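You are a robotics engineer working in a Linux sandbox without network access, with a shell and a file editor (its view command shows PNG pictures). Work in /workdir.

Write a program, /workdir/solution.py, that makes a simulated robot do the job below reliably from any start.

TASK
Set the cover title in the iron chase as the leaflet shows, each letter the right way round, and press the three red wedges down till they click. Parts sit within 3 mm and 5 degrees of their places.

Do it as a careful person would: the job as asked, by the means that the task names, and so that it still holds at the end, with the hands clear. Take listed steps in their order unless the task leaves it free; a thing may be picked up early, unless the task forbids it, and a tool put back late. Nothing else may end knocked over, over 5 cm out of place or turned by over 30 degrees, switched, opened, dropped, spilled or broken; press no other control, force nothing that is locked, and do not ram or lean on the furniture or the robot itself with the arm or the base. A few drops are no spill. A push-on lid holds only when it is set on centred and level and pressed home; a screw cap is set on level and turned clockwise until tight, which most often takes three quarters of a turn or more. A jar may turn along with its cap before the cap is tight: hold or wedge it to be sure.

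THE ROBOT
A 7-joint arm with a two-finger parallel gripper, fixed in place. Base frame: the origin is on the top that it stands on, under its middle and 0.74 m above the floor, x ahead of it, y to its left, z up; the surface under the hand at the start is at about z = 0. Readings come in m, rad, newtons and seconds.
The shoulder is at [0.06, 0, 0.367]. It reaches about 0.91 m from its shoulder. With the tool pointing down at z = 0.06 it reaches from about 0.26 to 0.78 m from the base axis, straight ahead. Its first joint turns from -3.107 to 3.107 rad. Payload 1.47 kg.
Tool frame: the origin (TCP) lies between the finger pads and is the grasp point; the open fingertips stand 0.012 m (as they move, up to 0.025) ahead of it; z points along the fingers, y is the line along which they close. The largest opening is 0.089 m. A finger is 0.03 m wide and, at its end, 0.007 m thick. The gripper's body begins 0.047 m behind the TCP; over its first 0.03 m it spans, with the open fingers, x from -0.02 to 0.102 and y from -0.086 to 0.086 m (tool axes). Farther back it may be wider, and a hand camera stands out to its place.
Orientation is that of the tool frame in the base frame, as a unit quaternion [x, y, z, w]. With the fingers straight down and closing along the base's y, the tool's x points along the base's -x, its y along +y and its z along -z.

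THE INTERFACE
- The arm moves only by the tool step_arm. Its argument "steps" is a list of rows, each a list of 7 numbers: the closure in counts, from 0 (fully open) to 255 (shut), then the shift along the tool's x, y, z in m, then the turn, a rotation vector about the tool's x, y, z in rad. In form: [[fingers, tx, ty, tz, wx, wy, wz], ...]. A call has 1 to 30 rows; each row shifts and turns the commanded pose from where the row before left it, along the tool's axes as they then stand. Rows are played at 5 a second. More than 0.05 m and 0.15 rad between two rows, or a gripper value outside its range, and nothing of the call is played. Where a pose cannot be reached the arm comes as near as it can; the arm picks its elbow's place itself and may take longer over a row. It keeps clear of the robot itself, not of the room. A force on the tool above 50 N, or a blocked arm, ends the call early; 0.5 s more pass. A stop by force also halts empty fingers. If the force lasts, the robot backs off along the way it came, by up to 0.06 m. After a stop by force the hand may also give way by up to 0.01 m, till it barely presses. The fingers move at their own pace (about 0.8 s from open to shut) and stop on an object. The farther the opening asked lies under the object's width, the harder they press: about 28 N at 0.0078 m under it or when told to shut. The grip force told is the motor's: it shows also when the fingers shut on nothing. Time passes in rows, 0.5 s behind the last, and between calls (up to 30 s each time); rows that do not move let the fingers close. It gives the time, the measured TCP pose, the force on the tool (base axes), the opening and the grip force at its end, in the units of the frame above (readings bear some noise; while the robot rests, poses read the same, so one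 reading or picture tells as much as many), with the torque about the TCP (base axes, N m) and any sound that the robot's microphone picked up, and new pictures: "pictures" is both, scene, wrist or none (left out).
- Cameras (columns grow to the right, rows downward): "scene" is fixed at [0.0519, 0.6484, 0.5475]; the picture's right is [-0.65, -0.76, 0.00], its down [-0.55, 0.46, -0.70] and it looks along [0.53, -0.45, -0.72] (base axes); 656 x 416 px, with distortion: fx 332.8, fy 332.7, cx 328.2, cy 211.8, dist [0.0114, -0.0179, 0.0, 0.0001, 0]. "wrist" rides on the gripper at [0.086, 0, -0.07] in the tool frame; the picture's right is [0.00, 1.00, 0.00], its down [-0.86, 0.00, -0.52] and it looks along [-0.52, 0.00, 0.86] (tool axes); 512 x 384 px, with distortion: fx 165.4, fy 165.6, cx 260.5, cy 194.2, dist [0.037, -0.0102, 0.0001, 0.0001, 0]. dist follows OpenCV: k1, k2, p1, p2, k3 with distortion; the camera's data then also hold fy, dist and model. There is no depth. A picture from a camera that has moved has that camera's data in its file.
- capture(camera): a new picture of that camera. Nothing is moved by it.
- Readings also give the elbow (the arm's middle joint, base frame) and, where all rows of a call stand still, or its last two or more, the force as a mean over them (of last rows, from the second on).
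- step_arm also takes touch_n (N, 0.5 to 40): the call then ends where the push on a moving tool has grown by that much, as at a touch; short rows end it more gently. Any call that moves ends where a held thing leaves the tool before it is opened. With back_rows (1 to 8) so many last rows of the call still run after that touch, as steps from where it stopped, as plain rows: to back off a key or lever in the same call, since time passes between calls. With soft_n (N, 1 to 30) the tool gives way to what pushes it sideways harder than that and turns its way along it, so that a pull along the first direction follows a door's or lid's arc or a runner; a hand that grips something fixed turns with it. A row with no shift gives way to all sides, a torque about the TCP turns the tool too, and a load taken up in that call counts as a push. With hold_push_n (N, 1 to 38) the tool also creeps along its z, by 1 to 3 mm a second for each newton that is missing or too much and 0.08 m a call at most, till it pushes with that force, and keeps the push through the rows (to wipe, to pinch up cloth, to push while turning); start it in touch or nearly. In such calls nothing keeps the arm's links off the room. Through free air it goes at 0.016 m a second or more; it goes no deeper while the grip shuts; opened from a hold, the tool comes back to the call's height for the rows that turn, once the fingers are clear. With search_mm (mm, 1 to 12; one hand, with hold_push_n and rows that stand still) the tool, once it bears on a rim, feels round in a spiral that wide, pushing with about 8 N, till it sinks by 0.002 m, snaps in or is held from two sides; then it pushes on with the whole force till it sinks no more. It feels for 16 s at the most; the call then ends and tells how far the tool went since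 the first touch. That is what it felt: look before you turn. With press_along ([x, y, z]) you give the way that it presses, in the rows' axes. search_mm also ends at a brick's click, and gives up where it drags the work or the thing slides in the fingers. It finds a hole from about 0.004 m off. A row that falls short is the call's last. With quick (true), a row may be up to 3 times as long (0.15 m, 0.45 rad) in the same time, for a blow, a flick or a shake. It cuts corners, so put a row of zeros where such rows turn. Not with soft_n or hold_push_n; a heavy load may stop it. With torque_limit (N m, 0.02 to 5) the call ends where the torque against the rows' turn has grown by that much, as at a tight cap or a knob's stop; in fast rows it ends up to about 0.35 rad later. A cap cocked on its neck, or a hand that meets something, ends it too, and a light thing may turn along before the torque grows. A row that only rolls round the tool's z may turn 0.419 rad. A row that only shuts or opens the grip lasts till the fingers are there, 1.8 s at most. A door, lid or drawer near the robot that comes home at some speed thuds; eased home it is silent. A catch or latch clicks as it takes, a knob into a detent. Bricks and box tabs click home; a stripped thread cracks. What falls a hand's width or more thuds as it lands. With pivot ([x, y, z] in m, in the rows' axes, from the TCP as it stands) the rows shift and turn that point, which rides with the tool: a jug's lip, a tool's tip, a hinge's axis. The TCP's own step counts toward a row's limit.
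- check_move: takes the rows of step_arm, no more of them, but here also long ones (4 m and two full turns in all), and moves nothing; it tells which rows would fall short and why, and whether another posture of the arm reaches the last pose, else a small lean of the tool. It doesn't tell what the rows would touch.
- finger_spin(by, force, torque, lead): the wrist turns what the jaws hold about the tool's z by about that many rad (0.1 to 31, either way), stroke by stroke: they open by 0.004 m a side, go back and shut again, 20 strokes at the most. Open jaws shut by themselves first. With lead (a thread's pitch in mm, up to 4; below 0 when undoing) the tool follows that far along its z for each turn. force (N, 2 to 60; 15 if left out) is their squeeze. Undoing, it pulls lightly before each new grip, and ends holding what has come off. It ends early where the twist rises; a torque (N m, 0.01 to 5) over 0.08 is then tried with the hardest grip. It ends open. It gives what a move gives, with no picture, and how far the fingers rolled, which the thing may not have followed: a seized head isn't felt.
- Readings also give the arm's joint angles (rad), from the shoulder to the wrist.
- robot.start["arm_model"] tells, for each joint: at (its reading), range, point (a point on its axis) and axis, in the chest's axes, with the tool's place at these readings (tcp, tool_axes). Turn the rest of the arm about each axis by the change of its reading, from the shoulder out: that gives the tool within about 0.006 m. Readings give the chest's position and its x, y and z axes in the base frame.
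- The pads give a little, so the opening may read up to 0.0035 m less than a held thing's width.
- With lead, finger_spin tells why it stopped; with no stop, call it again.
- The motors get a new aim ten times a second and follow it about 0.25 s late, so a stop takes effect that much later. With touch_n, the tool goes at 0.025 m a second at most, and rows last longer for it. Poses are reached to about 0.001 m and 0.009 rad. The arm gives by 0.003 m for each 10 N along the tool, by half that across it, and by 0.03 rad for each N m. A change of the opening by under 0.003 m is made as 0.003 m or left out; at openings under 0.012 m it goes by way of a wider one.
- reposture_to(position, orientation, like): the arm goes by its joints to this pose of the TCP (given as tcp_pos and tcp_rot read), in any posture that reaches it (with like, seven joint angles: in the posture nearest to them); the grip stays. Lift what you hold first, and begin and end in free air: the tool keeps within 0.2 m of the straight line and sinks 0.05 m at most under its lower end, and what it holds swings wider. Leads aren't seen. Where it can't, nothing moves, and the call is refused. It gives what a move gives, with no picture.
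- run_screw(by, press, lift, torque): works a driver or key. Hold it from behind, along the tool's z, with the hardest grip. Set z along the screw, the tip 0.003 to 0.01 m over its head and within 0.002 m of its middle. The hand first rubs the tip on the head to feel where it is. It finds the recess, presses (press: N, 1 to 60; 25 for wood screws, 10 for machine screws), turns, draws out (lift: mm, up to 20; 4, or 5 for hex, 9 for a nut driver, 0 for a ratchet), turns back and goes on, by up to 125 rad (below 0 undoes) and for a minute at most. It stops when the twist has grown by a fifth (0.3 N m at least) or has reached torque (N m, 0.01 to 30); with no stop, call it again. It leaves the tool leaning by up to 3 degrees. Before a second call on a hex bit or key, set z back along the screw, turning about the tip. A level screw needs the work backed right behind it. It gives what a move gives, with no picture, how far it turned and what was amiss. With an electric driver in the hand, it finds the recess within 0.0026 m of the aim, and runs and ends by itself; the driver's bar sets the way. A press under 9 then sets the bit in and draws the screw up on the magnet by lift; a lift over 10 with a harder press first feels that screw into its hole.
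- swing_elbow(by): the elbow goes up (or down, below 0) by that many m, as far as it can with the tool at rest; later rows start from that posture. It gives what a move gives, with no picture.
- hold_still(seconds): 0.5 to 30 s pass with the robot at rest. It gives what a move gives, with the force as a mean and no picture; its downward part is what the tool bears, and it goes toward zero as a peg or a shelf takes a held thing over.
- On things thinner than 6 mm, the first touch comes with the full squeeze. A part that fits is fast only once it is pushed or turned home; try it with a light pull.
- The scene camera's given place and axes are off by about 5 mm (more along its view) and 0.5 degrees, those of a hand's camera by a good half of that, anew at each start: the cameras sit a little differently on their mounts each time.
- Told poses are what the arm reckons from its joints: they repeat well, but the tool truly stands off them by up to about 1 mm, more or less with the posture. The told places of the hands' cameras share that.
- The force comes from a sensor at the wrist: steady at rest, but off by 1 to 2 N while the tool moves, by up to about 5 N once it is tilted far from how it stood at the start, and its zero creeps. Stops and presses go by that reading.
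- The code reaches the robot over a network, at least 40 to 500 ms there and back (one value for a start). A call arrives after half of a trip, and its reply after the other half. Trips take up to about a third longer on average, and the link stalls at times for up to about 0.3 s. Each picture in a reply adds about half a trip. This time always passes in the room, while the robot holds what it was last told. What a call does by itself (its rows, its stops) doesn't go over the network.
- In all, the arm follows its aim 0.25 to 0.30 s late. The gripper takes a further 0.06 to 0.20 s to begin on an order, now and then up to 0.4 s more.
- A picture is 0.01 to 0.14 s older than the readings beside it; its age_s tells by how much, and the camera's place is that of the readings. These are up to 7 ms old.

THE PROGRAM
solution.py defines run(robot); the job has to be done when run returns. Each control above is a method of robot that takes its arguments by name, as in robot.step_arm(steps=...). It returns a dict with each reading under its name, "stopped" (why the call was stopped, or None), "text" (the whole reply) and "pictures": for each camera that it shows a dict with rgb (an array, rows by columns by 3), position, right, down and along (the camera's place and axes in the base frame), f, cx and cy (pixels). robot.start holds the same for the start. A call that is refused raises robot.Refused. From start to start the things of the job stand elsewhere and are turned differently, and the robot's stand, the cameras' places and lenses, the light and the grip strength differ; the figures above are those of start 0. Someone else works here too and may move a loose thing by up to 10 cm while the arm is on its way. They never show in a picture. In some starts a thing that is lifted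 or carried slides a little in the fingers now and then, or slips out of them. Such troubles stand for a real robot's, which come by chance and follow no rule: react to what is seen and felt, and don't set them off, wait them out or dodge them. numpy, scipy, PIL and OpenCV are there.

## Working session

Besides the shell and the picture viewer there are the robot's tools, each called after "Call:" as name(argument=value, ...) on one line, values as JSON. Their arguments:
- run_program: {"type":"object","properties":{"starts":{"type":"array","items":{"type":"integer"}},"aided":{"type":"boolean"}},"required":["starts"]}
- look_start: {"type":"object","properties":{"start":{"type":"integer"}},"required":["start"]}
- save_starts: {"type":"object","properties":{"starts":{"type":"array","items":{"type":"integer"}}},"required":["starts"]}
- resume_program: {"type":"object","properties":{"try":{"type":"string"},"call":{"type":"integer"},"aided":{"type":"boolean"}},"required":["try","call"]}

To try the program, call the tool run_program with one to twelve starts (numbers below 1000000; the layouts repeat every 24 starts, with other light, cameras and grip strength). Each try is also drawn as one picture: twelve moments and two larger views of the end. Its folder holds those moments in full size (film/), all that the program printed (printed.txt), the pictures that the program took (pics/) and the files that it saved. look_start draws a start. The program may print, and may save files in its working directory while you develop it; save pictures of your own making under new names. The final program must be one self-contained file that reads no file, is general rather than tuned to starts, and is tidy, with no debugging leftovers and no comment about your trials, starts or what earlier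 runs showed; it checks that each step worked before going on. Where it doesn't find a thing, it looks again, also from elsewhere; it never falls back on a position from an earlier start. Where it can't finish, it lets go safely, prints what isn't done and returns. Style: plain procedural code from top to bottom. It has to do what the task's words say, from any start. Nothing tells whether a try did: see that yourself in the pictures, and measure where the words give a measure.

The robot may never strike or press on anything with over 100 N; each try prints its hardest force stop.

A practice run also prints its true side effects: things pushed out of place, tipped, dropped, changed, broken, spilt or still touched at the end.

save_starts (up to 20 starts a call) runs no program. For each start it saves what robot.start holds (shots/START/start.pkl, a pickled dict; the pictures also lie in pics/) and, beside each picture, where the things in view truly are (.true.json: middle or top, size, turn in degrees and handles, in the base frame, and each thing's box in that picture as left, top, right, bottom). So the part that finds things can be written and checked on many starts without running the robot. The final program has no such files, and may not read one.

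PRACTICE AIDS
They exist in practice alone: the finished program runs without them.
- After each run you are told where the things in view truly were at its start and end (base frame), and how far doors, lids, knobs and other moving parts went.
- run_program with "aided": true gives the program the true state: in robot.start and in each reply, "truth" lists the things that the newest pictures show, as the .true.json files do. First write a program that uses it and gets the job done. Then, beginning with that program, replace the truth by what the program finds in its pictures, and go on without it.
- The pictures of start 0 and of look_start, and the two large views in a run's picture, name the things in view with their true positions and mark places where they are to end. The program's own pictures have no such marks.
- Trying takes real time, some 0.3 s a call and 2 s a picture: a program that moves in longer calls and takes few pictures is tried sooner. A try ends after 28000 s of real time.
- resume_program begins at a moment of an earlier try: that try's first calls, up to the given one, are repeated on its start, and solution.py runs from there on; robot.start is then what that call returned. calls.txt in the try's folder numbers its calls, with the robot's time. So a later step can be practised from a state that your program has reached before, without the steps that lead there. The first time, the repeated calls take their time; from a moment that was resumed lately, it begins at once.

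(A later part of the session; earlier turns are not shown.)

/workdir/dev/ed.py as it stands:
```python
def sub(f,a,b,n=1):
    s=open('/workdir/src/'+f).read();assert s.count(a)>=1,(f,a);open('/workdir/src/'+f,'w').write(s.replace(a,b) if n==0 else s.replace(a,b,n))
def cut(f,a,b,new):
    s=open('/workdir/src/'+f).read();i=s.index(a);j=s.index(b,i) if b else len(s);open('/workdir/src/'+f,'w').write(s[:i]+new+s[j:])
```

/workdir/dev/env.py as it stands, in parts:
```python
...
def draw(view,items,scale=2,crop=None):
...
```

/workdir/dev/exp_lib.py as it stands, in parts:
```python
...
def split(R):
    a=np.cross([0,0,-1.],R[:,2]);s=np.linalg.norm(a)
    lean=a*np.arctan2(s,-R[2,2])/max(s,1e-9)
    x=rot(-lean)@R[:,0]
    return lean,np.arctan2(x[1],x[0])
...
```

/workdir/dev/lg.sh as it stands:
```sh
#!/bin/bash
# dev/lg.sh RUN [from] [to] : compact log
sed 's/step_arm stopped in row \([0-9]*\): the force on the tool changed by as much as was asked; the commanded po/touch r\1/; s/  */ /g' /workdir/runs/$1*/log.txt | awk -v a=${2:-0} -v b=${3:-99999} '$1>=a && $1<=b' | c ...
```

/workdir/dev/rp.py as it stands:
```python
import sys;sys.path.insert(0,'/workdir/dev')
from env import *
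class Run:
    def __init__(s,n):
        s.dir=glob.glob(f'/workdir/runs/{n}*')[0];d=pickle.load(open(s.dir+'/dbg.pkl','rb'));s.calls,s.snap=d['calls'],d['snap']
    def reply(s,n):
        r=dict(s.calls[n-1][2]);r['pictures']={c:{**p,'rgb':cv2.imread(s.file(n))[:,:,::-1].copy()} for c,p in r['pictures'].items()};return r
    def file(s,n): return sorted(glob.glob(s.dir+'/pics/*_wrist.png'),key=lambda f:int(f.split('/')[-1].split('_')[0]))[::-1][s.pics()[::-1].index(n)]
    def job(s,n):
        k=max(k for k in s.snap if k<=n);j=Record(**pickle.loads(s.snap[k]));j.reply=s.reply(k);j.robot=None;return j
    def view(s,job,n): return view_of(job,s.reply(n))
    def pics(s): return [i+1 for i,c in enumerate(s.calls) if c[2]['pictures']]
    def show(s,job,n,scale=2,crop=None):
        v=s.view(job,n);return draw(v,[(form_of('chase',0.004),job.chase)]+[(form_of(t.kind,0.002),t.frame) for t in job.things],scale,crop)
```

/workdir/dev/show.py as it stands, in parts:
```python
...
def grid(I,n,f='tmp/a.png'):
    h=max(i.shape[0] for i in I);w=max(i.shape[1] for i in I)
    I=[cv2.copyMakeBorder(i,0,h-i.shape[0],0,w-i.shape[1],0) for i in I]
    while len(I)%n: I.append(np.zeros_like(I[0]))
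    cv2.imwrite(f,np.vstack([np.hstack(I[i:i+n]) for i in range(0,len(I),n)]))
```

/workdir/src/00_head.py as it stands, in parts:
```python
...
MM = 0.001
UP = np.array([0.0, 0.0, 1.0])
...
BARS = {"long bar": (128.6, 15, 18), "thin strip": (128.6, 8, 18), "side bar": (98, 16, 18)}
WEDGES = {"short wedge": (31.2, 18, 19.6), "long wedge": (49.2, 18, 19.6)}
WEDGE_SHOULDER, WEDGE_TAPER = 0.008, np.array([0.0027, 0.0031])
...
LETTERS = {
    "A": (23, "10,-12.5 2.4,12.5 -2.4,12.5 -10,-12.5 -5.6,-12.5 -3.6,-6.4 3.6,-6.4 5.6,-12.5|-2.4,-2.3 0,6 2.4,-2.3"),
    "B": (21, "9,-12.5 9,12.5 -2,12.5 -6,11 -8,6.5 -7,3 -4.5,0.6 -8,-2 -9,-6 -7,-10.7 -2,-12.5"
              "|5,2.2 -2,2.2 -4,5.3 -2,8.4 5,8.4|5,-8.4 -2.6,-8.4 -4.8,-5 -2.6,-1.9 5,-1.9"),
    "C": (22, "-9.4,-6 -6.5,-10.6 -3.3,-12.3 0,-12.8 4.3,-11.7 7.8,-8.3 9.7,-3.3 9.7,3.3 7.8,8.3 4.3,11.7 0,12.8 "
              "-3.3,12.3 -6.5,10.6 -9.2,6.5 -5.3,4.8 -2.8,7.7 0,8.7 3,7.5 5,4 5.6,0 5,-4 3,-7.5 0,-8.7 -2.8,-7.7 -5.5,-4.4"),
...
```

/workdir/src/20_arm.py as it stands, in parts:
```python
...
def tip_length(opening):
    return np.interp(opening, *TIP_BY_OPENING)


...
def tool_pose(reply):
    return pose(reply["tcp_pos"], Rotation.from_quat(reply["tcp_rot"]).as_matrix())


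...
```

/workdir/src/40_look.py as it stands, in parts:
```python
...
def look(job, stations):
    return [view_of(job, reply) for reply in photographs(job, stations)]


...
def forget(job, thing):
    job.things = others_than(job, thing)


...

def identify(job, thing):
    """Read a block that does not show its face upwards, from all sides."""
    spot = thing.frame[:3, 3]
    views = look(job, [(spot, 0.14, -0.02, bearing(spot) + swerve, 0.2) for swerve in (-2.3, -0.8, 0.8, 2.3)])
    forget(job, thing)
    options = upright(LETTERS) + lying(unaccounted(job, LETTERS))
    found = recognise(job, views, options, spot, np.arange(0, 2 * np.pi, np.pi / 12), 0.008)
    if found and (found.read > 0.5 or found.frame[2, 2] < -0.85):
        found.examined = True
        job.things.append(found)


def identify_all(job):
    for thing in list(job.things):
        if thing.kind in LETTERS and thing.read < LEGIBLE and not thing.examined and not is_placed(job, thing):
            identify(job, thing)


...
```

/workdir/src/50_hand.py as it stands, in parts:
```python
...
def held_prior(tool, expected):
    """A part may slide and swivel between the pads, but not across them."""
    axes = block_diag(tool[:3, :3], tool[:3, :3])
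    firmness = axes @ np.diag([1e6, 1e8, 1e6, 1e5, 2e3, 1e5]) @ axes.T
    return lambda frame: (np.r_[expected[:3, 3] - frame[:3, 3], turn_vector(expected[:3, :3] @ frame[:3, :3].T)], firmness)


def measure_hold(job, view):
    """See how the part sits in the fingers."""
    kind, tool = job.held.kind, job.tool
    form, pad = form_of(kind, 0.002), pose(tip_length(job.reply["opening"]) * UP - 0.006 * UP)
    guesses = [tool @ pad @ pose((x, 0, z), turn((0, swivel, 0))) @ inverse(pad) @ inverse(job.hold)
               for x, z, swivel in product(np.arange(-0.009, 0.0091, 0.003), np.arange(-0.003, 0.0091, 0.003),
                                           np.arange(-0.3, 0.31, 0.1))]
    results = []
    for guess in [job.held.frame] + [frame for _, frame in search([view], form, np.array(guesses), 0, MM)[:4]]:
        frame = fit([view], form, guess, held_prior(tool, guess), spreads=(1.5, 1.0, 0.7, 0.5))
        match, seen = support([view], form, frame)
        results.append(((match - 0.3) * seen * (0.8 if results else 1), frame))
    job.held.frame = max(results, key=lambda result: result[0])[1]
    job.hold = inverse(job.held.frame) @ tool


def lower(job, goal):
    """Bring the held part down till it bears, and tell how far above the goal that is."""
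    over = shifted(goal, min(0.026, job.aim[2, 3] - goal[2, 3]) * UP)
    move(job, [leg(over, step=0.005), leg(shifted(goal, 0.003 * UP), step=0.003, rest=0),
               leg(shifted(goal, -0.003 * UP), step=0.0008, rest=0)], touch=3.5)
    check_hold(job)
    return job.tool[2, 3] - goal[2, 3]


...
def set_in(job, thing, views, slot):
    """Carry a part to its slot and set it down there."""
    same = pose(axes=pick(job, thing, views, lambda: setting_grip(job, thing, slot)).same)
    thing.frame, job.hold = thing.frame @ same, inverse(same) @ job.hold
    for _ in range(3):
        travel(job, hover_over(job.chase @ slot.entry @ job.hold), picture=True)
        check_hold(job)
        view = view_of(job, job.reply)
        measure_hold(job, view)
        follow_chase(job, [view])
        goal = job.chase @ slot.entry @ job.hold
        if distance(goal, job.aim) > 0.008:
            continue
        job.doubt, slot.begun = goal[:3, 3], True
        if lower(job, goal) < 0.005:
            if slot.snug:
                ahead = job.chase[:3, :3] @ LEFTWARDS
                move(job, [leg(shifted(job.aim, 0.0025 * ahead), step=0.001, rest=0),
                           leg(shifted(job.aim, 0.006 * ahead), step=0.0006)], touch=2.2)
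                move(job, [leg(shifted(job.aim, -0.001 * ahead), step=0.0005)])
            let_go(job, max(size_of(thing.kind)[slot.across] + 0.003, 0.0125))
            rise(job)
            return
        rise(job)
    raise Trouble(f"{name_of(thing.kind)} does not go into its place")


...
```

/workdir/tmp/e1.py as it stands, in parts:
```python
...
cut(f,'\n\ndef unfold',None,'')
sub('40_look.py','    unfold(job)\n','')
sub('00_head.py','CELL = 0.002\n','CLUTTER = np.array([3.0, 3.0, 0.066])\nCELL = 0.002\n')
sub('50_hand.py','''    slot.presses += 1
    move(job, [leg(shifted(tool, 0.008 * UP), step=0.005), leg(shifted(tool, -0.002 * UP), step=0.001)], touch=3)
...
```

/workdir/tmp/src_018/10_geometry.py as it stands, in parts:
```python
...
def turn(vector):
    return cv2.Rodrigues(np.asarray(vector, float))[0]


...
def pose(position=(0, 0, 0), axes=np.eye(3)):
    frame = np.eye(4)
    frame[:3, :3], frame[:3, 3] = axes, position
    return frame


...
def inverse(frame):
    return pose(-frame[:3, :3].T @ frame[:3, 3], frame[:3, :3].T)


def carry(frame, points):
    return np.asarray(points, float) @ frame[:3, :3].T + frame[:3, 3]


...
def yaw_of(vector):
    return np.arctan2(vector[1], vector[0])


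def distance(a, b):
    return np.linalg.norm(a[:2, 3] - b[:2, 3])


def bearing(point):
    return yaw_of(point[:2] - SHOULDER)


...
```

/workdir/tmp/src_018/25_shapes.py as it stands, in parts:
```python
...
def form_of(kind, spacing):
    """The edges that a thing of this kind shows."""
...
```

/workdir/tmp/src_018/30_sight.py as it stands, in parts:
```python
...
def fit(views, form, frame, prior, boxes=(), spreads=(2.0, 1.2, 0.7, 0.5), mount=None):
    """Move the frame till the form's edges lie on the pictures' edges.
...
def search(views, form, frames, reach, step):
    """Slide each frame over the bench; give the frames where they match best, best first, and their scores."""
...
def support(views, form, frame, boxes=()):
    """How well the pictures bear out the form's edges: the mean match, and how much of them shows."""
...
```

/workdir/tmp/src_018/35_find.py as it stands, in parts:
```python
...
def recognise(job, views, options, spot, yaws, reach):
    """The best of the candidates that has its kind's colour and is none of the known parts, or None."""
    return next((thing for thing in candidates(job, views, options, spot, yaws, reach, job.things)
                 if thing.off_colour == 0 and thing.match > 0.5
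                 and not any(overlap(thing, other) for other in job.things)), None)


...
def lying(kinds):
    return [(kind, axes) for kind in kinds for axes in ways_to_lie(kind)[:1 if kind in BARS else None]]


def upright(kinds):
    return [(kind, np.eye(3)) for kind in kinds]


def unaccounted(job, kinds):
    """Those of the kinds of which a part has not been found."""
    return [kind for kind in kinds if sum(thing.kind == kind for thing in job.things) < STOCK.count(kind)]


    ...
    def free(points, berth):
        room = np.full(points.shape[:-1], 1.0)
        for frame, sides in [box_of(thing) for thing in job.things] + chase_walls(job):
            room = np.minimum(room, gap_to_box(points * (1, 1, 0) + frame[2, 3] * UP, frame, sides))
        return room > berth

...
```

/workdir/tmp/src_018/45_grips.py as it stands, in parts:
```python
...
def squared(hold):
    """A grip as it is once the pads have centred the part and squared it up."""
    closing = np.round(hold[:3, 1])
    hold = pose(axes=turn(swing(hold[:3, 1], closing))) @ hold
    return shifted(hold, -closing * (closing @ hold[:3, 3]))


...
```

View /workdir/tmp/a.png

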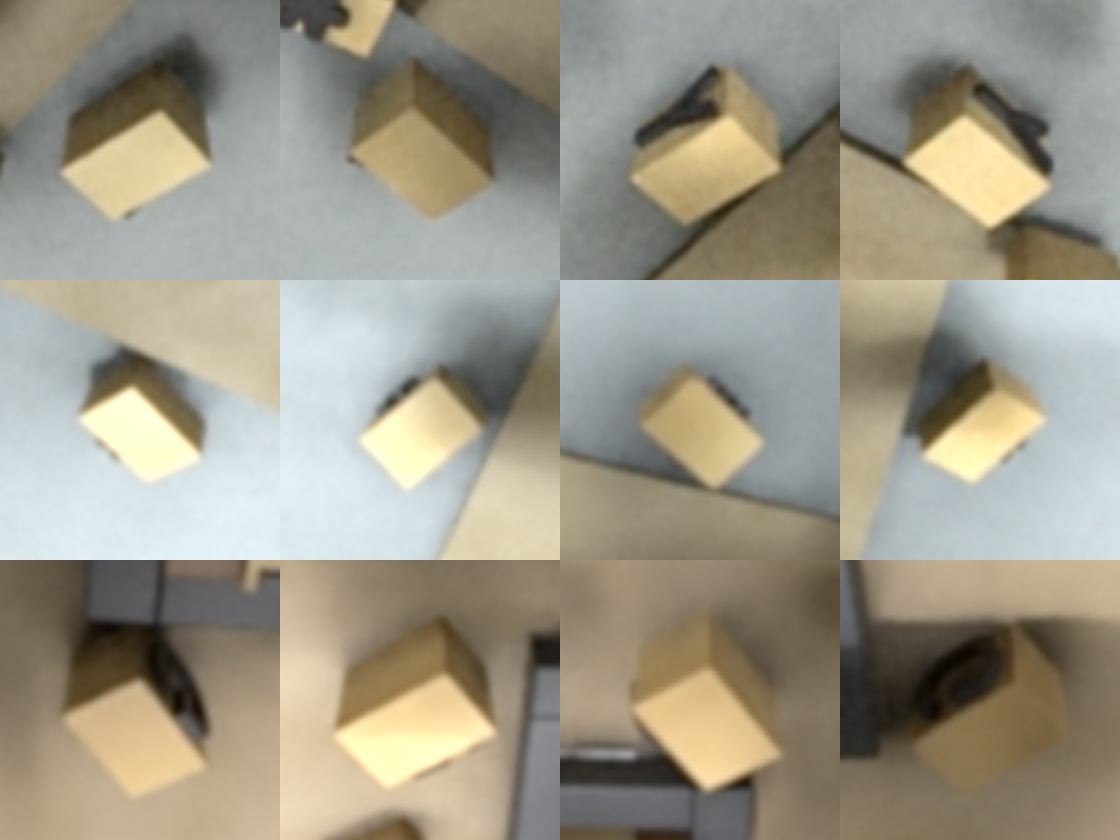

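```bash
cd /workdir && cat > tmp/e2.py <<'E'
from ed import *
cut('40_look.py','def identify(job','def identify_all','''def identify(job, thing):
    """Read a block that does not show its face upwards: from all sides, and then from in front of its face."""
    spot, yaws = thing.frame[:3, 3], np.arange(0, 2 * np.pi, np.pi / 12)
    views = look(job, [(spot, 0.14, -0.02, bearing(spot) + swerve, 0.2) for swerve in (-2.3, -0.8, 0.8, 2.3)])
    forget(job, thing)
    options = upright(LETTERS) + lying(unaccounted(job, LETTERS))
    found = recognise(job, views, options, spot, yaws, 0.008)
    if found and abs(found.frame[2, 2]) < 0.5:
        views = look(job, [(spot, 0.13, -0.06, yaw_of(found.frame[:3, 2]), 0.3)]) + views
        found = recognise(job, views, options, spot, yaws, 0.008) or found
    if found and (found.read > 0.5 or found.frame[2, 2] < 0.5):
        found.examined = True
        job.things.append(found)


''')
E
PYTHONPATH=dev python tmp/e2.py; for s in 54 55 56; do echo == $s; n=$(grep -n "advance <long bar>" runs/018_start$s/log.txt | sed -n 2p | awk '{print $2}'); dev/lg.sh 018_start$s $((n-8)) $((n+45)) | head -62; done
```

```text
== 54
 260 760.4 push [* [355.6 157.3 20.5] m0.62 r0.90] <*>
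 263 767.1 ! touch r14 [-0.5 -1.2 0.2]
 264 773.9 pushed to [-0.8 0.6 -0.0] force [-0.4 -1.2 0.2]
 265 775.6 chase [ 0.2 -0.4 0.0] [-0.0 0.0 0.3] match 0.71
 265 775.6 form N[-1.7 0.7 0.8] th[1.5 0.7 0.1] (15)
 265 775.6 -> miss [0.8 0.6 0.0] 0.7 deg things 23
 265 775.6 advance <long bar>
 265 775.6 inspect [long bar [ 325.3 -117.1 14.8] m0.75 r0.00]
 266 780.5 refresh [0.2 0.2 0.1] [ 0.0 0.0 -0.2]
 266 780.5 set_in [long bar [ 325.5 -116.9 14.9] m0.75 r0.00] <long bar>
 267 784.9 refresh [-0.1 0.1 0.0] [0.0 0.0 0.1]
 270 792.8 took: opening 14.9 width 15.0 q [ 0.3 0.2 -0.5 2.7 0.5 0.3 -0.8]
 271 795.2 in hand [-6.2 -0.0 13.0] [-0.0 5.0 0.0]
 271 795.2 chase [ 0.4 0.2 -0.0] [ 0.0 -0.0 -0.0] match 0.65
 272 796.5 in hand [-0.4 -0.0 -0.9] [-0.0 -0.8 -0.0]
 272 796.5 chase [-0.3 0.1 -0.0] [-0.0 0.0 -0.1] match 0.70
 273 796.5 ! touch r12 [-0.6 0.0 0.4]
 273 799.8 lowered: off [0.2 0.0 5.2] [-0.2 0.2 0.3] q [ 0.8 0.4 -0.3 2.6 0.5 0.3 0.0]
 275 802.8 in hand [-0.2 -0.0 -0.7] [-0.0 -0.7 0.0]
 275 802.8 chase [ 0.4 -0.5 0.0] [ 0.0 -0.0 0.2] match 0.71
 276 802.8 ! touch r13 [-0.7 0.0 0.4]
 276 806.2 lowered: off [0.4 0.3 4.8] [-0.1 -0.1 -0.4] q [ 0.8 0.4 -0.3 2.6 0.5 0.3 0.1]
 278 808.8 push [long bar [330.1 141.5 18.0] m0.75 r0.00] <long bar>
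 280 810.0 ! touch r8s [-0.8 -0.6 1.0]
 280 812.2 TROUBLE in push : the fingers met something behind the long bar
 280 812.2 recover
 280 812.2 free_hand
 281 812.2 . hold_still [0.79, 0.37, -0.33, 2.54, 0.47, 0.27, 0.07]
 282 814.6 look_round
 284 819.3 chase [-0.9 0.2 -0.0] [ 0.0 -0.0 0.0] match 0.73
 284 819.3 form lo[2.0 0.1 0.2] N[-1.3 0.3 9.9] th[2.1 0.3 0.1] *[-2.8 -0.1 0.2] loOUT (16)
 284 819.3 advance <long bar>
 284 819.3 inspect [long bar [336.2 140.8 23.5] m0.75 r0.00]
 285 825.5 chase [-0.3 -0.3 0.0] [ 0.0 0.0 -0.0] match 0.75
 285 825.5 refresh [ 1.6 0.1 -1.2] [1.2 4.3 0.2]
 285 825.5 set_in [long bar [337.6 140.5 22.5] m0.75 r0.00] <long bar>
 286 829.7 refresh [ 0.0 0.0 -4.1] [-0.1 0.7 0.0]
 286 829.7 TROUBLE in pick : there is no way to grip the long bar
 286 829.7 recover
 286 829.7 free_hand
 287 829.7 . hold_still [1.0, 0.26, -0.52, 2.64, 0.45, 0.29, 0.12]
 287 831.2 advance <long bar>
 287 831.2 inspect [long bar [337.7 140.5 18.4] m0.75 r0.00]
 288 833.4 chase [ 0.4 -0.2 0.0] [-0.0 -0.0 -0.2] match 0.61
 288 833.4 refresh [ 2.1 0.6 -0.2] [ 0.0 -0.0 0.2]
 288 833.4 stage [long bar [340.1 140.8 18.1] m0.75 r0.00] <long bar>
 289 837.2 refresh [-1.0 -0.0 0.2] [-0.0 -0.0 -0.1]
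 292 845.1 took: opening 14.9 width 15.0 q [ 1.1 0.3 -0.6 2.9 -0.0 -0.2 0.6]
 292 845.1 put_down
 293 847.6 in hand [-9.0 -0.1 7.8] [-0.0 9.6 0.0]
 294 852.7 lowered: off [-0.1 -0.5 -2.3] [ 0.1 -0.0 -0.1] q [ 1.0 0.6 -0.1 2.1 0.0 0.3 0.5]
 296 856.7 advance <long bar>
 296 856.7 inspect [long bar [329.6 378.3 15.0] m0.75 r0.00]
 297 858.4 refresh [ 6.6 -0.2 -0.0] [-0.0 -0.0 -0.0]
 297 858.4 set_in [long bar [335.7 380.9 15.0] m0.75 r0.00] <long bar>
 298 860.6 refresh [0.0 0.2 0.0] [0.0 0.0 0.2]
 301 868.2 took: opening 15.1 width 15.0 q [ 1.0 0.6 -0.1 2.0 0.1 0.5 0.4]
 302 870.9 in hand [-3.5 -0.0 10.3] [-0.0 4.8 -0.0]
 302 870.9 chase [ 0.2 0.7 -0.0] [-0.0 0.0 0.3] match 0.67
 303 870.9 ! touch r18 [-1.2 -0.6 0.7]
 303 875.3 lowered: off [-0.5 0.0 0.8] [0.0 0.2 0.1] q [ 0.5 0.4 -0.1 2.6 0.3 0.3 0.2]
 305 878.7 push [long bar [328.5 141.4 18.0] m0.75 r0.00] <long bar>
== 55
 17 68.8 refresh [-0.2 0.2 0.2] [ 0.0 -0.0 -0.1]
 17 68.8 stage [long bar [237.1 63.7 14.9] m0.77 r0.00] <long bar>
 18 73.3 refresh [-0.1 0.0 0.0] [ 0.0 -0.0 -0.0]
 21 83.9 took: opening 14.9 width 15.0 q [ 0.1 -0.0 0.3 3.1 0.1 0.1 -0.3]
 21 83.9 put_down
 22 85.6 in hand [-0.5 0.2 0.3] [ 0.1 -0.1 0.4]
 23 85.6 ! touch r19 [-0.1 0.0 0.3]
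 23 90.4 lowered: off [ 0.2 -0.5 -0.3] [ 0.2 0.0 -0.0] q [ 0.1 0.3 -0.0 2.9 -0.2 -0.0 -0.1]
 25 94.6 advance <long bar>
 25 94.6 inspect [long bar [329.0 32.8 15.0] m0.77 r0.00]
 26 98.0 refresh [ 0.7 -0.1 -0.0] [ 0.0 -0.0 0.6]
 26 98.0 set_in [long bar [329.7 32.9 15.0] m0.77 r0.00] <long bar>
 27 101.8 refresh [-0.0 0.1 -0.0] [ 0.0 -0.0 -0.1]
 30 110.3 took: opening 14.9 width 15.0 q [-0.1 0.1 0.2 2.9 -0.1 0.1 -0.2]
 31 112.7 in hand [-0.6 0.2 0.6] [ 0.1 -0.0 0.6]
 31 112.7 chase [-0.4 0.1 -0.0] [ 0.0 0.0 -0.0] match 0.74
 32 112.7 ! touch r19 [-0.2 0.3 0.2]
 32 117.5 lowered: off [ 0.1 -0.2 -0.7] [ 0.1 -0.2 -0.3] q [ 0.7 0.4 0.1 2.7 -0.5 0.1 1.1]
 33 117.5 ! touch r8s [ 0.5 0.3 -0.4]
 36 124.7 push [long bar [267.7 254.6 18.0] m0.77 r0.00] <long bar>
 39 132.0 ! touch r19 [ 0.2 -0.9 -0.2]
 40 139.9 pushed to [ 0.3 1.3 -0.0] force [ 0.1 -0.9 -0.2]
 41 141.3 chase [ 0.3 -0.1 0.0] [-0.0 -0.0 0.1] match 0.78
 41 141.3 form (1)
 41 141.3 -> miss [ 0.9 0.3 -0.0] 0.1 deg things 23
 41 141.3 advance <N>
 41 141.3 inspect [N [441.7 404.1 18.0] m0.65 r0.85]
 42 144.0 refresh [-0.0 0.4 -0.6] [-0.0 -0.0 0.4]
 42 144.0 stage [N [441.9 403.8 17.4] m0.65 r0.85] <N>
 43 149.8 refresh [ 0.0 -0.2 0.2] [-0.0 -0.0 0.0]
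 46 158.4 took: opening 20.4 width 20.0 q [ 0.9 0.7 -0.1 1.9 0.1 0.6 1.9]
 46 158.4 put_down
 47 160.5 in hand [-0.2 0.1 -0.9] [ 0.0 -1.1 -0.0]
 48 160.5 ! touch r20 [0.0 0.0 0.4]
 48 165.4 lowered: off [ 0.2 -0.1 1.0] [-0.0 -0.0 0.1] q [ 1.1 0.7 0.0 2.0 -0.1 0.4 2.0]
 50 169.6 advance <N>
 50 169.6 inspect [N [276.3 469.1 17.5] m0.65 r0.85]
 51 171.3 refresh [ 0.2 0.1 -0.1] [ 0.0 -0.0 -179.6]
 51 171.3 set_in [N [276.2 468.9 17.4] m0.65 r0.85] <N>
 52 175.1 refresh [-0.1 0.1 0.4] [0.0 0.0 0.0]
 55 183.4 took: opening 30.0 width 30.0 q [ 0.8 0.6 0.3 2.0 -0.4 0.6 0.6]
 56 185.8 in hand [ 1.4 0.0 -0.4] [-0.0 -2.2 0.0]
 56 185.8 chase [ 0.0 -0.2 -0.0] [ 0.0 -0.0 -0.1] match 0.70
 57 185.8 ! touch r15 [-0.1 0.3 0.7]
 57 189.8 lowered: off [0.0 0.8 1.0] [0.3 0.1 0.1] q [ 1.0 0.3 -0.2 2.9 -0.6 -0.0 1.3]
 58 189.8 ! touch r8s [ 0.6 0.1 -0.2]
 61 197.3 push [N [217.2 233.1 20.5] m0.65 r0.85] <N>
 64 204.1 ! touch r14 [ 0.4 -0.6 0.4]
 65 211.1 pushed to [1.3 0.8 0.0] force [ 0.3 -0.6 0.4]
 66 213.3 chase [ 0.5 -0.1 0.0] [-0.0 0.0 0.1] match 0.75
 66 213.3 form (2)
 66 213.3 -> miss [ 1.1 0.2 -0.1] 0.3 deg things 23
 66 213.3 advance <E>
 66 213.3 inspect [E [192.3 551.5 17.5] m0.70 r0.85]
 67 216.5 refresh [-0.2 -0.5 -0.1] [-0.0 -0.0 0.8]
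 67 216.5 set_in [E [192.7 551.1 17.4] m0.70 r0.85] <E>
 68 219.8 refresh [-0.1 0.1 0.2] [0.0 0.0 0.2]
== 56
 258 721.3 ! touch r10 [-0.2 -1.8 0.4]
 261 728.3 push [* [280.5 250.2 20.5] m0.59 r0.88] <*>
 264 734.9 ! touch r14 [-1.6 0.0 0.4]
 265 741.7 pushed to [ 0.4 0.6 -0.0] force [-0.0 -1.6 0.4]
 266 743.0 chase [ 0.2 -0.5 -0.0] [ 0.0 0.0 -0.1] match 0.70
 266 743.0 form th[1.7 0.2 0.2] (8)
 266 743.0 -> miss [1.0 0.4 0.0] 0.1 deg things 23
 266 743.0 advance <long bar>
 266 743.0 inspect [long bar [452.0 96.2 14.9] m0.74 r0.00]
 267 746.5 refresh [0.2 0.4 0.1] [ 0.0 -0.0 0.2]
 267 746.5 set_in [long bar [451.7 96.5 15.0] m0.74 r0.00] <long bar>
 268 749.6 refresh [ 0.1 -0.1 -0.1] [ 0.0 -0.0 -0.1]
 271 757.1 took: opening 14.7 width 15.0 q [-0.1 0.3 0.2 2.6 -0.2 0.3 -1.0]
 272 759.4 in hand [-0.1 0.0 0.8] [-0.0 -0.6 0.0]
 272 759.4 chase [-0.2 0.2 0.0] [ 0.0 -0.0 0.0] match 0.78
 273 759.4 ! touch r19 [-0.3 -0.3 0.3]
 273 763.9 lowered: off [-0.5 0.9 -0.2] [ 0.1 -0.2 -0.1] q [ 0.7 0.3 0.1 2.8 -0.5 0.0 -0.3]
 275 766.8 push [long bar [263.0 277.9 18.0] m0.74 r0.00] <long bar>
 278 771.1 ! touch r23 [-0.5 -0.9 0.0]
 279 779.7 pushed to [-0.5 -4.9 0.0] force [ 0.9 -0.5 -0.0]
 279 779.7 push [long bar [263.0 307.8 18.0] m0.74 r0.00] <long bar>
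 282 786.5 ! touch r12 [-1.6 -0.6 -0.7]
 283 792.9 pushed to [-0.5 0.9 0.0] force [ 0.6 -1.6 -0.7]
 284 794.3 chase [-0.0 0.5 -0.0] [0.0 0.0 0.0] match 0.78
 284 794.3 form th[1.7 0.9 0.2] (16)
 284 794.3 -> miss [-0.1 0.4 0.0] 0.1 deg things 23
 284 794.3 advance <side bar>
 284 794.3 inspect [side bar [160.6 316.6 15.0] m0.79 r0.00]
 285 798.4 refresh [ 0.0 0.3 -0.2] [-0.0 -0.0 0.7]
 285 798.4 set_in [side bar [160.8 316.8 14.8] m0.79 r0.00] <side bar>
 286 800.6 refresh [ 0.0 -0.4 -0.2] [0.0 0.0 0.0]
 289 808.4 took: opening 15.2 width 16.0 q [ 0.4 0.2 0.6 2.8 -0.5 0.2 -1.0]
 290 812.8 in hand [-0.0 0.4 2.8] [ 0.2 -1.3 0.2]
 290 812.8 chase [0.4 0.0 0.0] [-0.0 -0.0 0.1] match 0.63
 291 812.8 ! touch r18 [-0.8 -0.6 0.7]
 291 817.4 lowered: off [-0.3 -0.1 -0.9] [ 0.2 0.1 -0.1] q [ 0.9 0.3 -0.1 2.8 -0.4 0.0 1.2]
 293 820.3 push [side bar [293.4 229.9 18.0] m0.79 r0.00] <side bar>
 296 824.8 ! touch r18 [-1.1 -0.6 -0.1]
 297 832.4 pushed to [ 4.7 1.5 -0.0] force [ 0.6 -1.1 -0.1]
 297 832.4 push [side bar [311.5 230.0 18.0] m0.79 r0.00] <side bar>
 301 845.2 pushed to [-1.7 1.5 -0.0] force [ 2.5 -1.0 0.5]
 302 846.4 chase [0.1 0.2 0.0] [0.0 0.0 0.0] match 0.80
 302 846.4 form (3)
 302 846.4 -> miss [-0.8 0.7 -0.3] 0.0 deg things 23
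 306 853.2 chase [-0.7 -0.5 -0.0] [ 0.0 0.0 -0.1] match 0.78
 306 853.2 form lo[0.2 0.2 0.0] N[0.3 0.4 0.2] E[-0.1 0.4 0.3] D[-0.0 0.2 1.7] R[0.4 0.3 0.3] A[0.5 0.5 0.2] G[0.7 0.4 0.4] th[-0.0 0.2 0.1] *[0.1 0.4 0.1] Y[0.3 0.3 0.0] R[-0.1 0.3 0.1] A[-
 306 853.2 advance <short wedge>
 306 853.2 inspect [short wedge [328.0 -32.1 15.8] m0.79 r0.00]
 307 861.1 refresh [-0.1 -0.5 0.0] [-0.0 -0.0 -0.4]
 307 861.1 set_in [short wedge [328.2 -32.6 15.9] m0.79 r0.00] <short wedge>
 308 866.8 refresh [-0.1 0.0 0.1] [ 0.0 -0.0 -0.0]
 311 874.2 took: opening 32.0 width 31.2 q [ 0.2 0.0 -0.2 3.0 0.1 0.1 1.0]
```

```bash
cd /workdir && export OMP_NUM_THREADS=1 OPENBLAS_NUM_THREADS=1 && cat > tmp/i2.py <<'E'
import sys;sys.path.insert(0,'/workdir/dev')
from rp import *
R=Run('018_start54');job=R.job(265)
ims=[cv2.resize(br(R.reply(n)['pictures']['wrist']['rgb']),None,fx=1.3,fy=1.3) for n in (271,275,284,302)]
grid(ims,2)
for n in range(268,281): print(n,R.calls[n-1][0],np.array(R.calls[n-1][2]['opening'])*1e3,R.calls[n-1][2]['grip_force'],R.calls[n-1][2]['wrist_torque'],carry(inverse(job.chase),R.calls[n-1][2]['tcp_pos'])*1e3)
for s in (52,54,55,56,60,63):
    c=Run('018_start%d'%s).calls; print(s,np.median([x[2]['grip_force'] for x in c if x[2]['grip_force']>5]))
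E
python tmp/i2.py; for s in 52 54 55 56 60 63; do echo $s; grep "in hand" runs/018_start$s/log.txt | sed 's/  */ /g; s/.*in hand//' | tr -d '[]' | awk '($1^2+$3^2>9||$5^2>9){printf "(%s %s %s) ", $1,$3,$5}'; echo; done
```

```text
268 step_arm 29.3 0.1 [0.02, -0.15, 0.03] [  73.19 -288.33   23.6 ]
269 step_arm 14.9 28.3 [0.05, -0.18, 0.03] [  73.09 -288.33   23.6 ]
270 step_arm 14.9 27.9 [0.09, -0.18, 0.03] [  72.97 -288.04   68.2 ]
271 step_arm 14.9 27.9 [0.04, -0.15, 0.03] [ 63.47 -37.2   68.  ]
272 step_arm 14.9 27.5 [0.0, -0.17, 0.02] [ 73.2 -37.5  69. ]
273 step_arm 14.9 27.9 [0.02, -0.19, 0.03] [ 73.31 -37.8   39.6 ]
274 step_arm 14.9 28.1 [0.05, -0.15, 0.02] [ 73.03 -38.11  74.8 ]
275 step_arm 14.9 27.9 [0.02, -0.15, 0.02] [ 72.74 -38.23  67.8 ]
276 step_arm 14.9 27.8 [0.01, -0.19, 0.02] [ 73.81 -37.77  39.2 ]
277 step_arm 18.0 0.1 [0.03, -0.17, 0.03] [ 73.71 -37.77  39.1 ]
278 step_arm 18.0 0.0 [0.06, -0.17, 0.02] [ 74.06 -38.66  62.3 ]
279 step_arm 0.0 22.9 [0.06, -0.16, 0.02] [ 96.22 -37.33  68.9 ]
280 step_arm 0.0 21.6 [0.06, -0.15, 0.03] [ 96.08 -36.63  49.6 ]
52 27.7
54 27.6
55 27.6
56 27.7
60 27.5
63 27.8
52

54
(-6.2 13.0 5.0) (-9.0 7.8 9.6) (-3.5 10.3 4.8) 
55
(-8.2 13.9 4.7) (-8.5 6.0 11.2) (-8.3 9.4 0.2) (-8.6 6.1 10.0) (-8.4 9.2 0.2) (-8.7 5.8 10.9) (-6.0 13.5 5.5) 
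56

60
(1.9 -5.1 11.0) 
63
```

View /workdir/tmp/a.png

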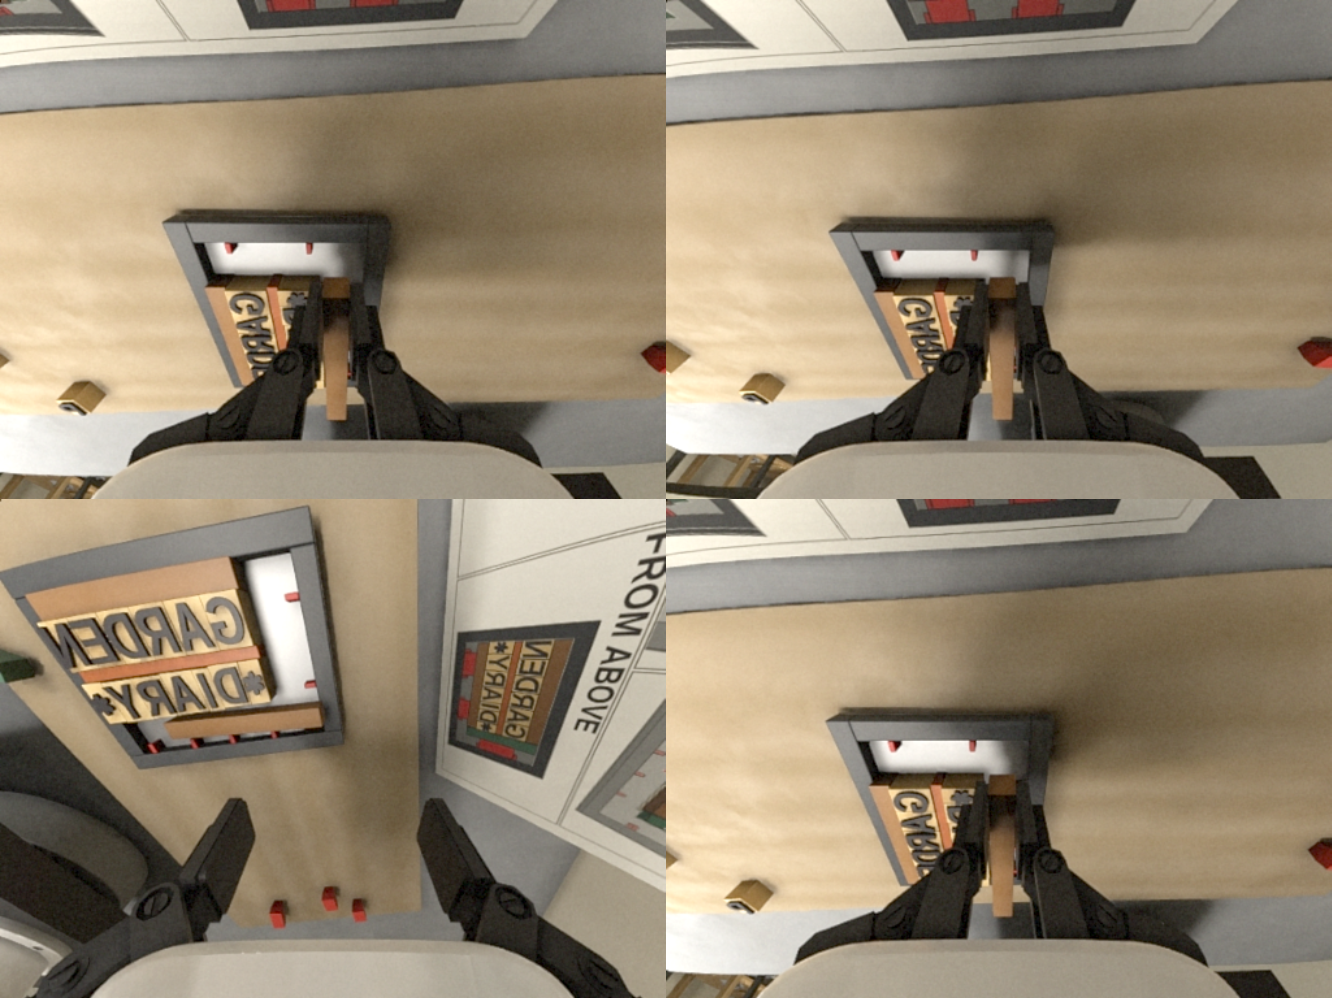

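```bash
cd /workdir && export OMP_NUM_THREADS=1 OPENBLAS_NUM_THREADS=1 && grep -n -B6 -A12 "in hand \[ *1.9" runs/018_start60/log.txt | sed 's/  */ /g' | cut -c1-150; cat > tmp/i3.py <<'E'
import sys;sys.path.insert(0,'/workdir/dev')
from rp import *
ims=[]
def case(run,snap,grab,n,kind):
    R=Run(run);job=R.job(snap)
    tool0=tool_pose(R.reply(grab))
    th=min((t for t in job.things if t.kind==kind),key=lambda t:distance(t.frame,tool0))
    job.held=th;job.hold=squared(inverse(th.frame)@tool0)
    job.reply=R.reply(n);job.tool=tool_pose(job.reply);th.frame=job.tool@inverse(job.hold);f0=th.frame
    v=R.view(job,n);form=form_of(kind,0.002)
    measure_hold(job,v)
    print(run,support([v],form,f0),support([v],form,th.frame),(th.frame[:3,3]-f0[:3,3])@job.tool[:3,:3]*1e3)
    v.rgb=v.rgb*(0.6+0.4*v.free[...,None])
    c=job.tool[:3,3]+job.tool[:3,:3]@(0,0,0.012)
    ims.extend([draw(v,[(form,f)],3,(c,420)) for f in (f0,th.frame)])
case('018_start54',265,269,271,'long bar')
case('018_start56',266,270,272,'long bar')
R=Run('018_start60')
import re
n=[int(l.split()[0]) for l in open(R.dir+'/log.txt') if re.search(r'in hand \[ *1.9',l)][0]
g=max(i+1 for i,c in enumerate(R.calls[:n]) if c[2]['grip_force']>5 and R.calls[i-1][2]['grip_force']<5)
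case('018_start60',g,g,n,'long wedge')
grid(ims,2)
E
python tmp/i3.py
```

```text
374- 360 1029.3 advance <long wedge>
375- 360 1029.3 inspect [long wedge [ 324.4 -220.2 14.6] m0.80 r0.00]
376- 361 1034.1 refresh [ 1.6 -1.6 -4.3] [-3.9 -6.8 -1.0]
377- 361 1034.1 set_in [long wedge [ 323.9 -221.8 10.0] m0.80 r0.00] <long wedge>
378- 362 1038.2 refresh [ 0.1 -0.3 0.4] [-0.0 0.0 0.7]
379- 365 1046.6 took: opening 50.8 width 49.2 q [ 1.0 -0.7 -2.0 2.6 -1.2 0.7 -0.4]
380: 366 1049.7 in hand [ 1.9 0.0 -5.1] [ 0.2 11.0 -0.2]
381- 366 1049.7 chase [0.2 0.4 0.0] [-0.0 -0.0 -0.0] match 0.74
382- 367 1049.7 ! step_arm stopped in row 11: the force on the tool changed by as much as was asked; the commanded po [0.1 0.0 0.1]
383- 367 1052.7 lowered: off [-0.4 0.3 15.2] [ 0.1 -0.3 -0.0] q [ 2.4 -0.8 -2.0 2.6 -1.4 0.9 -0.0]
384- 369 1055.4 in hand [ 0.3 0.0 -0.4] [ 0.2 -0.8 -0.2]
385- 369 1055.4 chase [-0.2 0.3 -0.0] [ 0.0 0.0 -0.0] match 0.78
386- 370 1055.4 ! step_arm stopped in row 10: the force on the tool changed by as much as was asked; the commanded po [ 0.0 -0.1 -0.2]
387- 370 1058.3 lowered: off [ 0.6 0.1 16.0] [-0.3 0.2 0.1] q [ 2.4 -0.8 -2.0 2.6 -1.4 0.9 -0.1]
388- 372 1061.0 in hand [ 0.2 0.0 -0.1] [ 0.2 -1.3 -0.2]
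389- 372 1061.0 chase [-0.2 0.1 0.0] [-0.0 -0.0 -0.0] match 0.77
390- 373 1061.0 ! step_arm stopped in row 11: the force on the tool changed by as much as was asked; the commanded po [ 0.3 -0.1 -0.1]
391- 373 1064.0 lowered: off [ 0.5 -0.2 15.5] [-0.1 -0.2 -0.0] q [ 2.3 -0.8 -2.0 2.6 -1.4 0.9 -0.1]
392- 374 1065.7 TROUBLE in set_in : the long wedge does not go into its place
018_start54 (np.float32(0.79982716), np.float32(22.208193)) (np.float32(0.73308617), np.float32(35.713345)) [-6.22 -0.04 13.  ]
018_start56 (np.float32(0.85549575), np.float32(123.71239)) (np.float32(0.86671674), np.float32(125.89096)) [-0.06  0.    0.93]
018_start60 (np.float32(0.64451826), np.float32(96.92963)) (np.float32(0.69512683), np.float32(95.07077)) [-0.11  0.01 -0.74]
```

View /workdir/tmp/a.png

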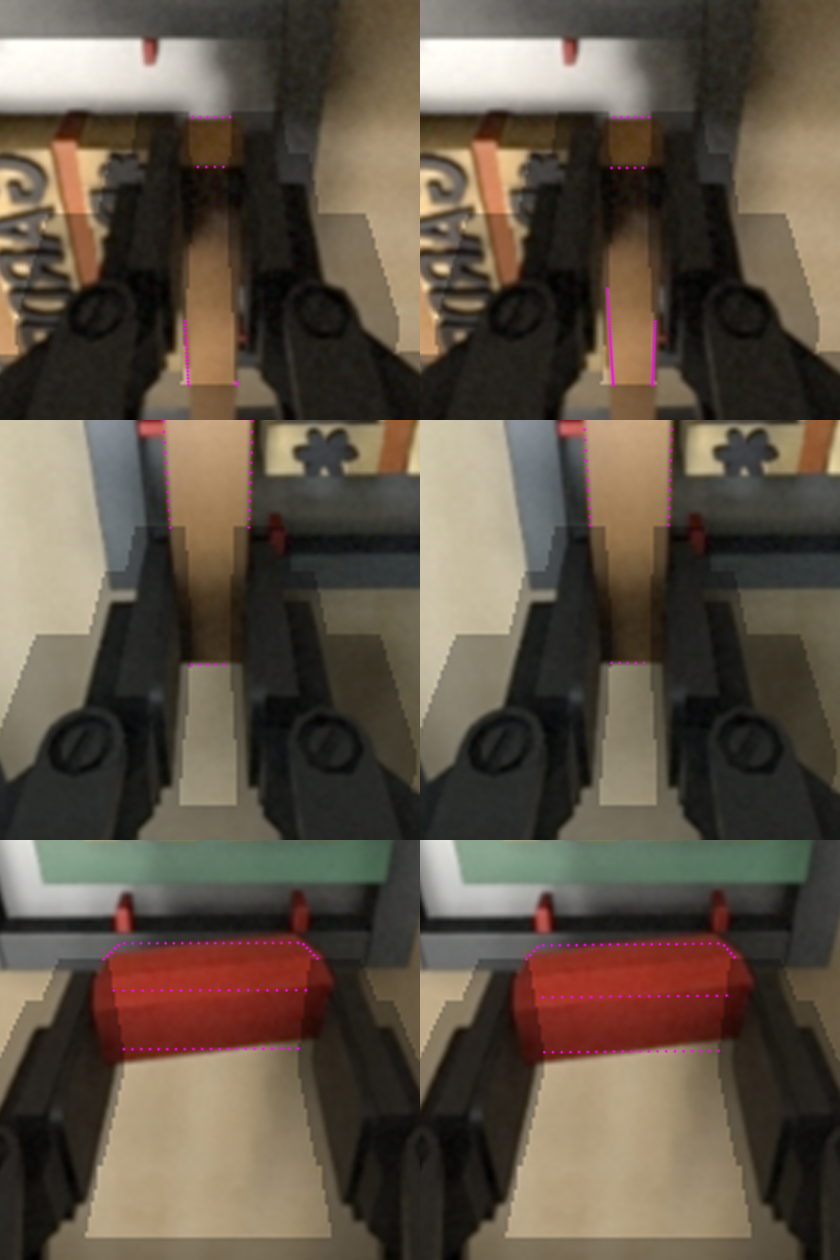

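```bash
cd /workdir && cat > tmp/e3.py <<'E'
from ed import *
f='50_hand.py'
sub(f,'np.diag([1e6, 1e8, 1e6, 1e5, 2e3, 1e5])','np.diag([1e6, 1e7, 1e6, 4e3, 2e3, 4e3])')
sub(f,'"""A part may slide and swivel between the pads, but not across them."""','"""A part may slide and swivel between the pads, but hardly across them."""')
cut(f,'def measure_hold','def lower(','''def measure_hold(job, view):
    """See how the part sits in the fingers; if it is not where it was gripped, it has slid."""
    tool, form = job.tool, form_of(job.held.kind, 0.002)

    def fitted(guess):
        frame = fit([view], form, guess, held_prior(tool, guess), spreads=(1.5, 1.0, 0.7, 0.5))
        return support([view], form, frame)[0], frame

    match, frame = fitted(job.held.frame)
    if match < 0.7:
        pad = pose(tip_length(job.reply["opening"]) * UP - 0.006 * UP)
        guesses = [tool @ pad @ pose((x, 0, z), turn((0, swivel, 0))) @ inverse(pad) @ inverse(job.hold)
                   for x, z, swivel in product(np.arange(-0.009, 0.0091, 0.003), np.arange(-0.003, 0.0091, 0.003),
                                               np.arange(-0.3, 0.31, 0.1))]
        others = [fitted(guess) for _, guess in search([view], form, np.array(guesses), 0, MM)[:4]]
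        frame = max((match + 0.06, frame), *others, key=lambda result: result[0])[1]
    job.held.frame, job.hold = frame, inverse(frame) @ tool


''')
sub(f,'if lower(job, goal) < 0.005:','if lower(job, goal) < (0.005 if slot.kind in WEDGES else 0.0035):')
E
PYTHONPATH=dev python tmp/e3.py; dev/lg.sh 018_start54 305 420 | grep -v "chase \[\|hold_still\|free_hand" | head -75
```

```text
 305 878.7 push [long bar [328.5 141.4 18.0] m0.75 r0.00] <long bar>
 307 879.9 ! touch r13 [-1.3 -0.7 2.2]
 307 883.0 TROUBLE in push : the fingers met something behind the long bar
 307 883.0 recover
 309 885.6 look_round
 311 890.3 form lo[2.3 0.1 0.3] N[-0.8 0.2 12.5] th[2.2 0.4 0.2] *[-2.1 -0.1 1.4] lo[34.8 -6.3 1.1] (16)
 311 890.3 advance <long bar>
 311 890.3 push [long bar [305.4 231.6 18.0] m0.75 r0.00] <long bar>
 314 900.6 ! touch r9s [ 0.3 -0.6 0.2]
 315 906.2 pushed to [0.6 0.1 0.0] force [ 0.3 -0.6 0.2]
 316 908.1 form (12)
 316 908.1 -> miss [-0.1 0.1 0.0] 0.0 deg things 23
 316 908.1 advance <long bar>
 316 908.1 push [long bar [333.5 140.7 18.0] m0.75 r0.00] <long bar>
 319 915.1 ! touch r26 [ 0.1 -0.2 0.3]
 320 923.9 pushed to [ 0.6 -6.3 -0.0] force [ 0.1 -0.2 0.3]
 321 926.8 form th[1.9 0.8 0.2] lo[ 0.2 -5.3 0.3] (16)
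 321 926.8 -> miss [ 0.2 -5.3 -0.1] 0.3 deg things 23
 321 926.8 advance <long bar>
 321 926.8 push [long bar [298.7 143.0 17.9] m0.75 r0.00] <long bar>
 324 933.6 ! touch r13 [-0.8 -1.1 0.5]
 325 940.1 pushed to [ 0.2 1.5 -0.1] force [-0.7 -1.1 0.5]
 326 941.6 form (16)
 326 941.6 -> miss [0.3 0.5 0.1] 0.1 deg things 23
 326 941.6 advance <side bar>
 326 941.6 inspect [side bar [145.8 231.0 14.4] m0.78 r0.00]
 327 945.7 refresh [ 0.3 -0.4 -5.5] [-1.0 6.3 -0.7]
 327 945.7 stage [side bar [146.4 230.2 9.0] m0.78 r0.00] <side bar>
 328 950.0 refresh [-1.2 0.2 4.6] [ 1.7 -7.4 0.0]
 328 950.0 TROUBLE in pick : there is no way to grip the side bar
 328 950.0 recover
 329 953.5 advance <side bar>
 329 953.5 inspect [side bar [145.5 231.0 13.7] m0.78 r0.00]
 330 956.6 refresh [ 0.5 -0.4 -4.7] [-1.7 7.4 -0.1]
 330 956.6 stage [side bar [146.4 230.2 9.0] m0.78 r0.00] <side bar>
 331 960.9 refresh [-1.1 0.2 4.6] [ 1.6 -7.2 0.0]
 332 967.7 refresh [ 0.5 -0.4 -4.6] [-1.6 7.2 -0.6]
 333 973.0 refresh [-1.1 0.4 4.3] [ 2.0 -7.2 0.8]
 333 973.0 TROUBLE in pick : there is no way to grip the side bar
 333 973.0 recover
 334 976.5 advance <side bar>
 334 976.5 inspect [side bar [145.5 231.0 13.4] m0.78 r0.00]
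 335 979.5 refresh [ 0.9 -0.6 -4.5] [-2.0 7.2 -0.1]
 335 979.5 stage [side bar [146.6 229.9 9.0] m0.78 r0.00] <side bar>
 336 983.6 refresh [-1.3 0.3 4.3] [ 2.5 -7.6 0.2]
 336 983.6 TROUBLE in pick : there is no way to grip the side bar
 336 983.6 recover
 337 987.0 advance <side bar>
 337 987.0 inspect [side bar [145.6 230.9 13.3] m0.78 r0.00]
 338 989.7 refresh [ 0.1 -0.4 -4.3] [-2.5 7.6 -0.3]
 338 989.7 stage [side bar [146.0 230.3 9.0] m0.78 r0.00] <side bar>
 339 994.3 refresh [-1.1 0.2 4.2] [ 1.6 -6.9 0.1]
 339 994.3 TROUBLE in pick : there is no way to grip the side bar
 339 994.3 recover
 340 998.0 advance <side bar>
 340 998.0 inspect [side bar [145.1 231.0 13.2] m0.78 r0.00]
 341 1001.2 refresh [ 1.1 -0.2 -4.3] [-1.6 6.9 -0.1]
 341 1001.2 stage [side bar [146.5 230.2 9.0] m0.78 r0.00] <side bar>
 342 1005.5 refresh [-1.2 0.3 4.5] [ 2.8 -7.0 0.2]
 342 1005.5 TROUBLE in pick : there is no way to grip the side bar
 342 1005.5 recover
 343 1009.2 advance <side bar>
 343 1009.2 inspect [side bar [145.6 231.1 13.5] m0.78 r0.00]
 344 1012.4 refresh [ 0.6 -0.6 -4.6] [-2.8 7.0 -0.1]
 344 1012.4 stage [side bar [146.4 230.2 9.0] m0.78 r0.00] <side bar>
 345 1016.7 refresh [-1.3 0.4 4.8] [ 3.0 -7.1 0.1]
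 345 1016.7 TROUBLE in pick : there is no way to grip the side bar
 345 1016.7 recover
 346 1020.2 advance <side bar>
 346 1020.2 inspect [side bar [145.5 231.1 13.8] m0.78 r0.00]
 347 1023.2 refresh [ 0.3 -0.9 -4.8] [-3.0 7.1 -0.2]
 347 1023.2 stage [side bar [146.0 230.2 9.0] m0.78 r0.00] <side bar>
 348 1027.5 refresh [-1.2 0.3 4.4] [ 2.0 -7.0 0.2]
 348 1027.5 TROUBLE in pick : there is no way to grip the side bar
 348 1027.5 recover
```

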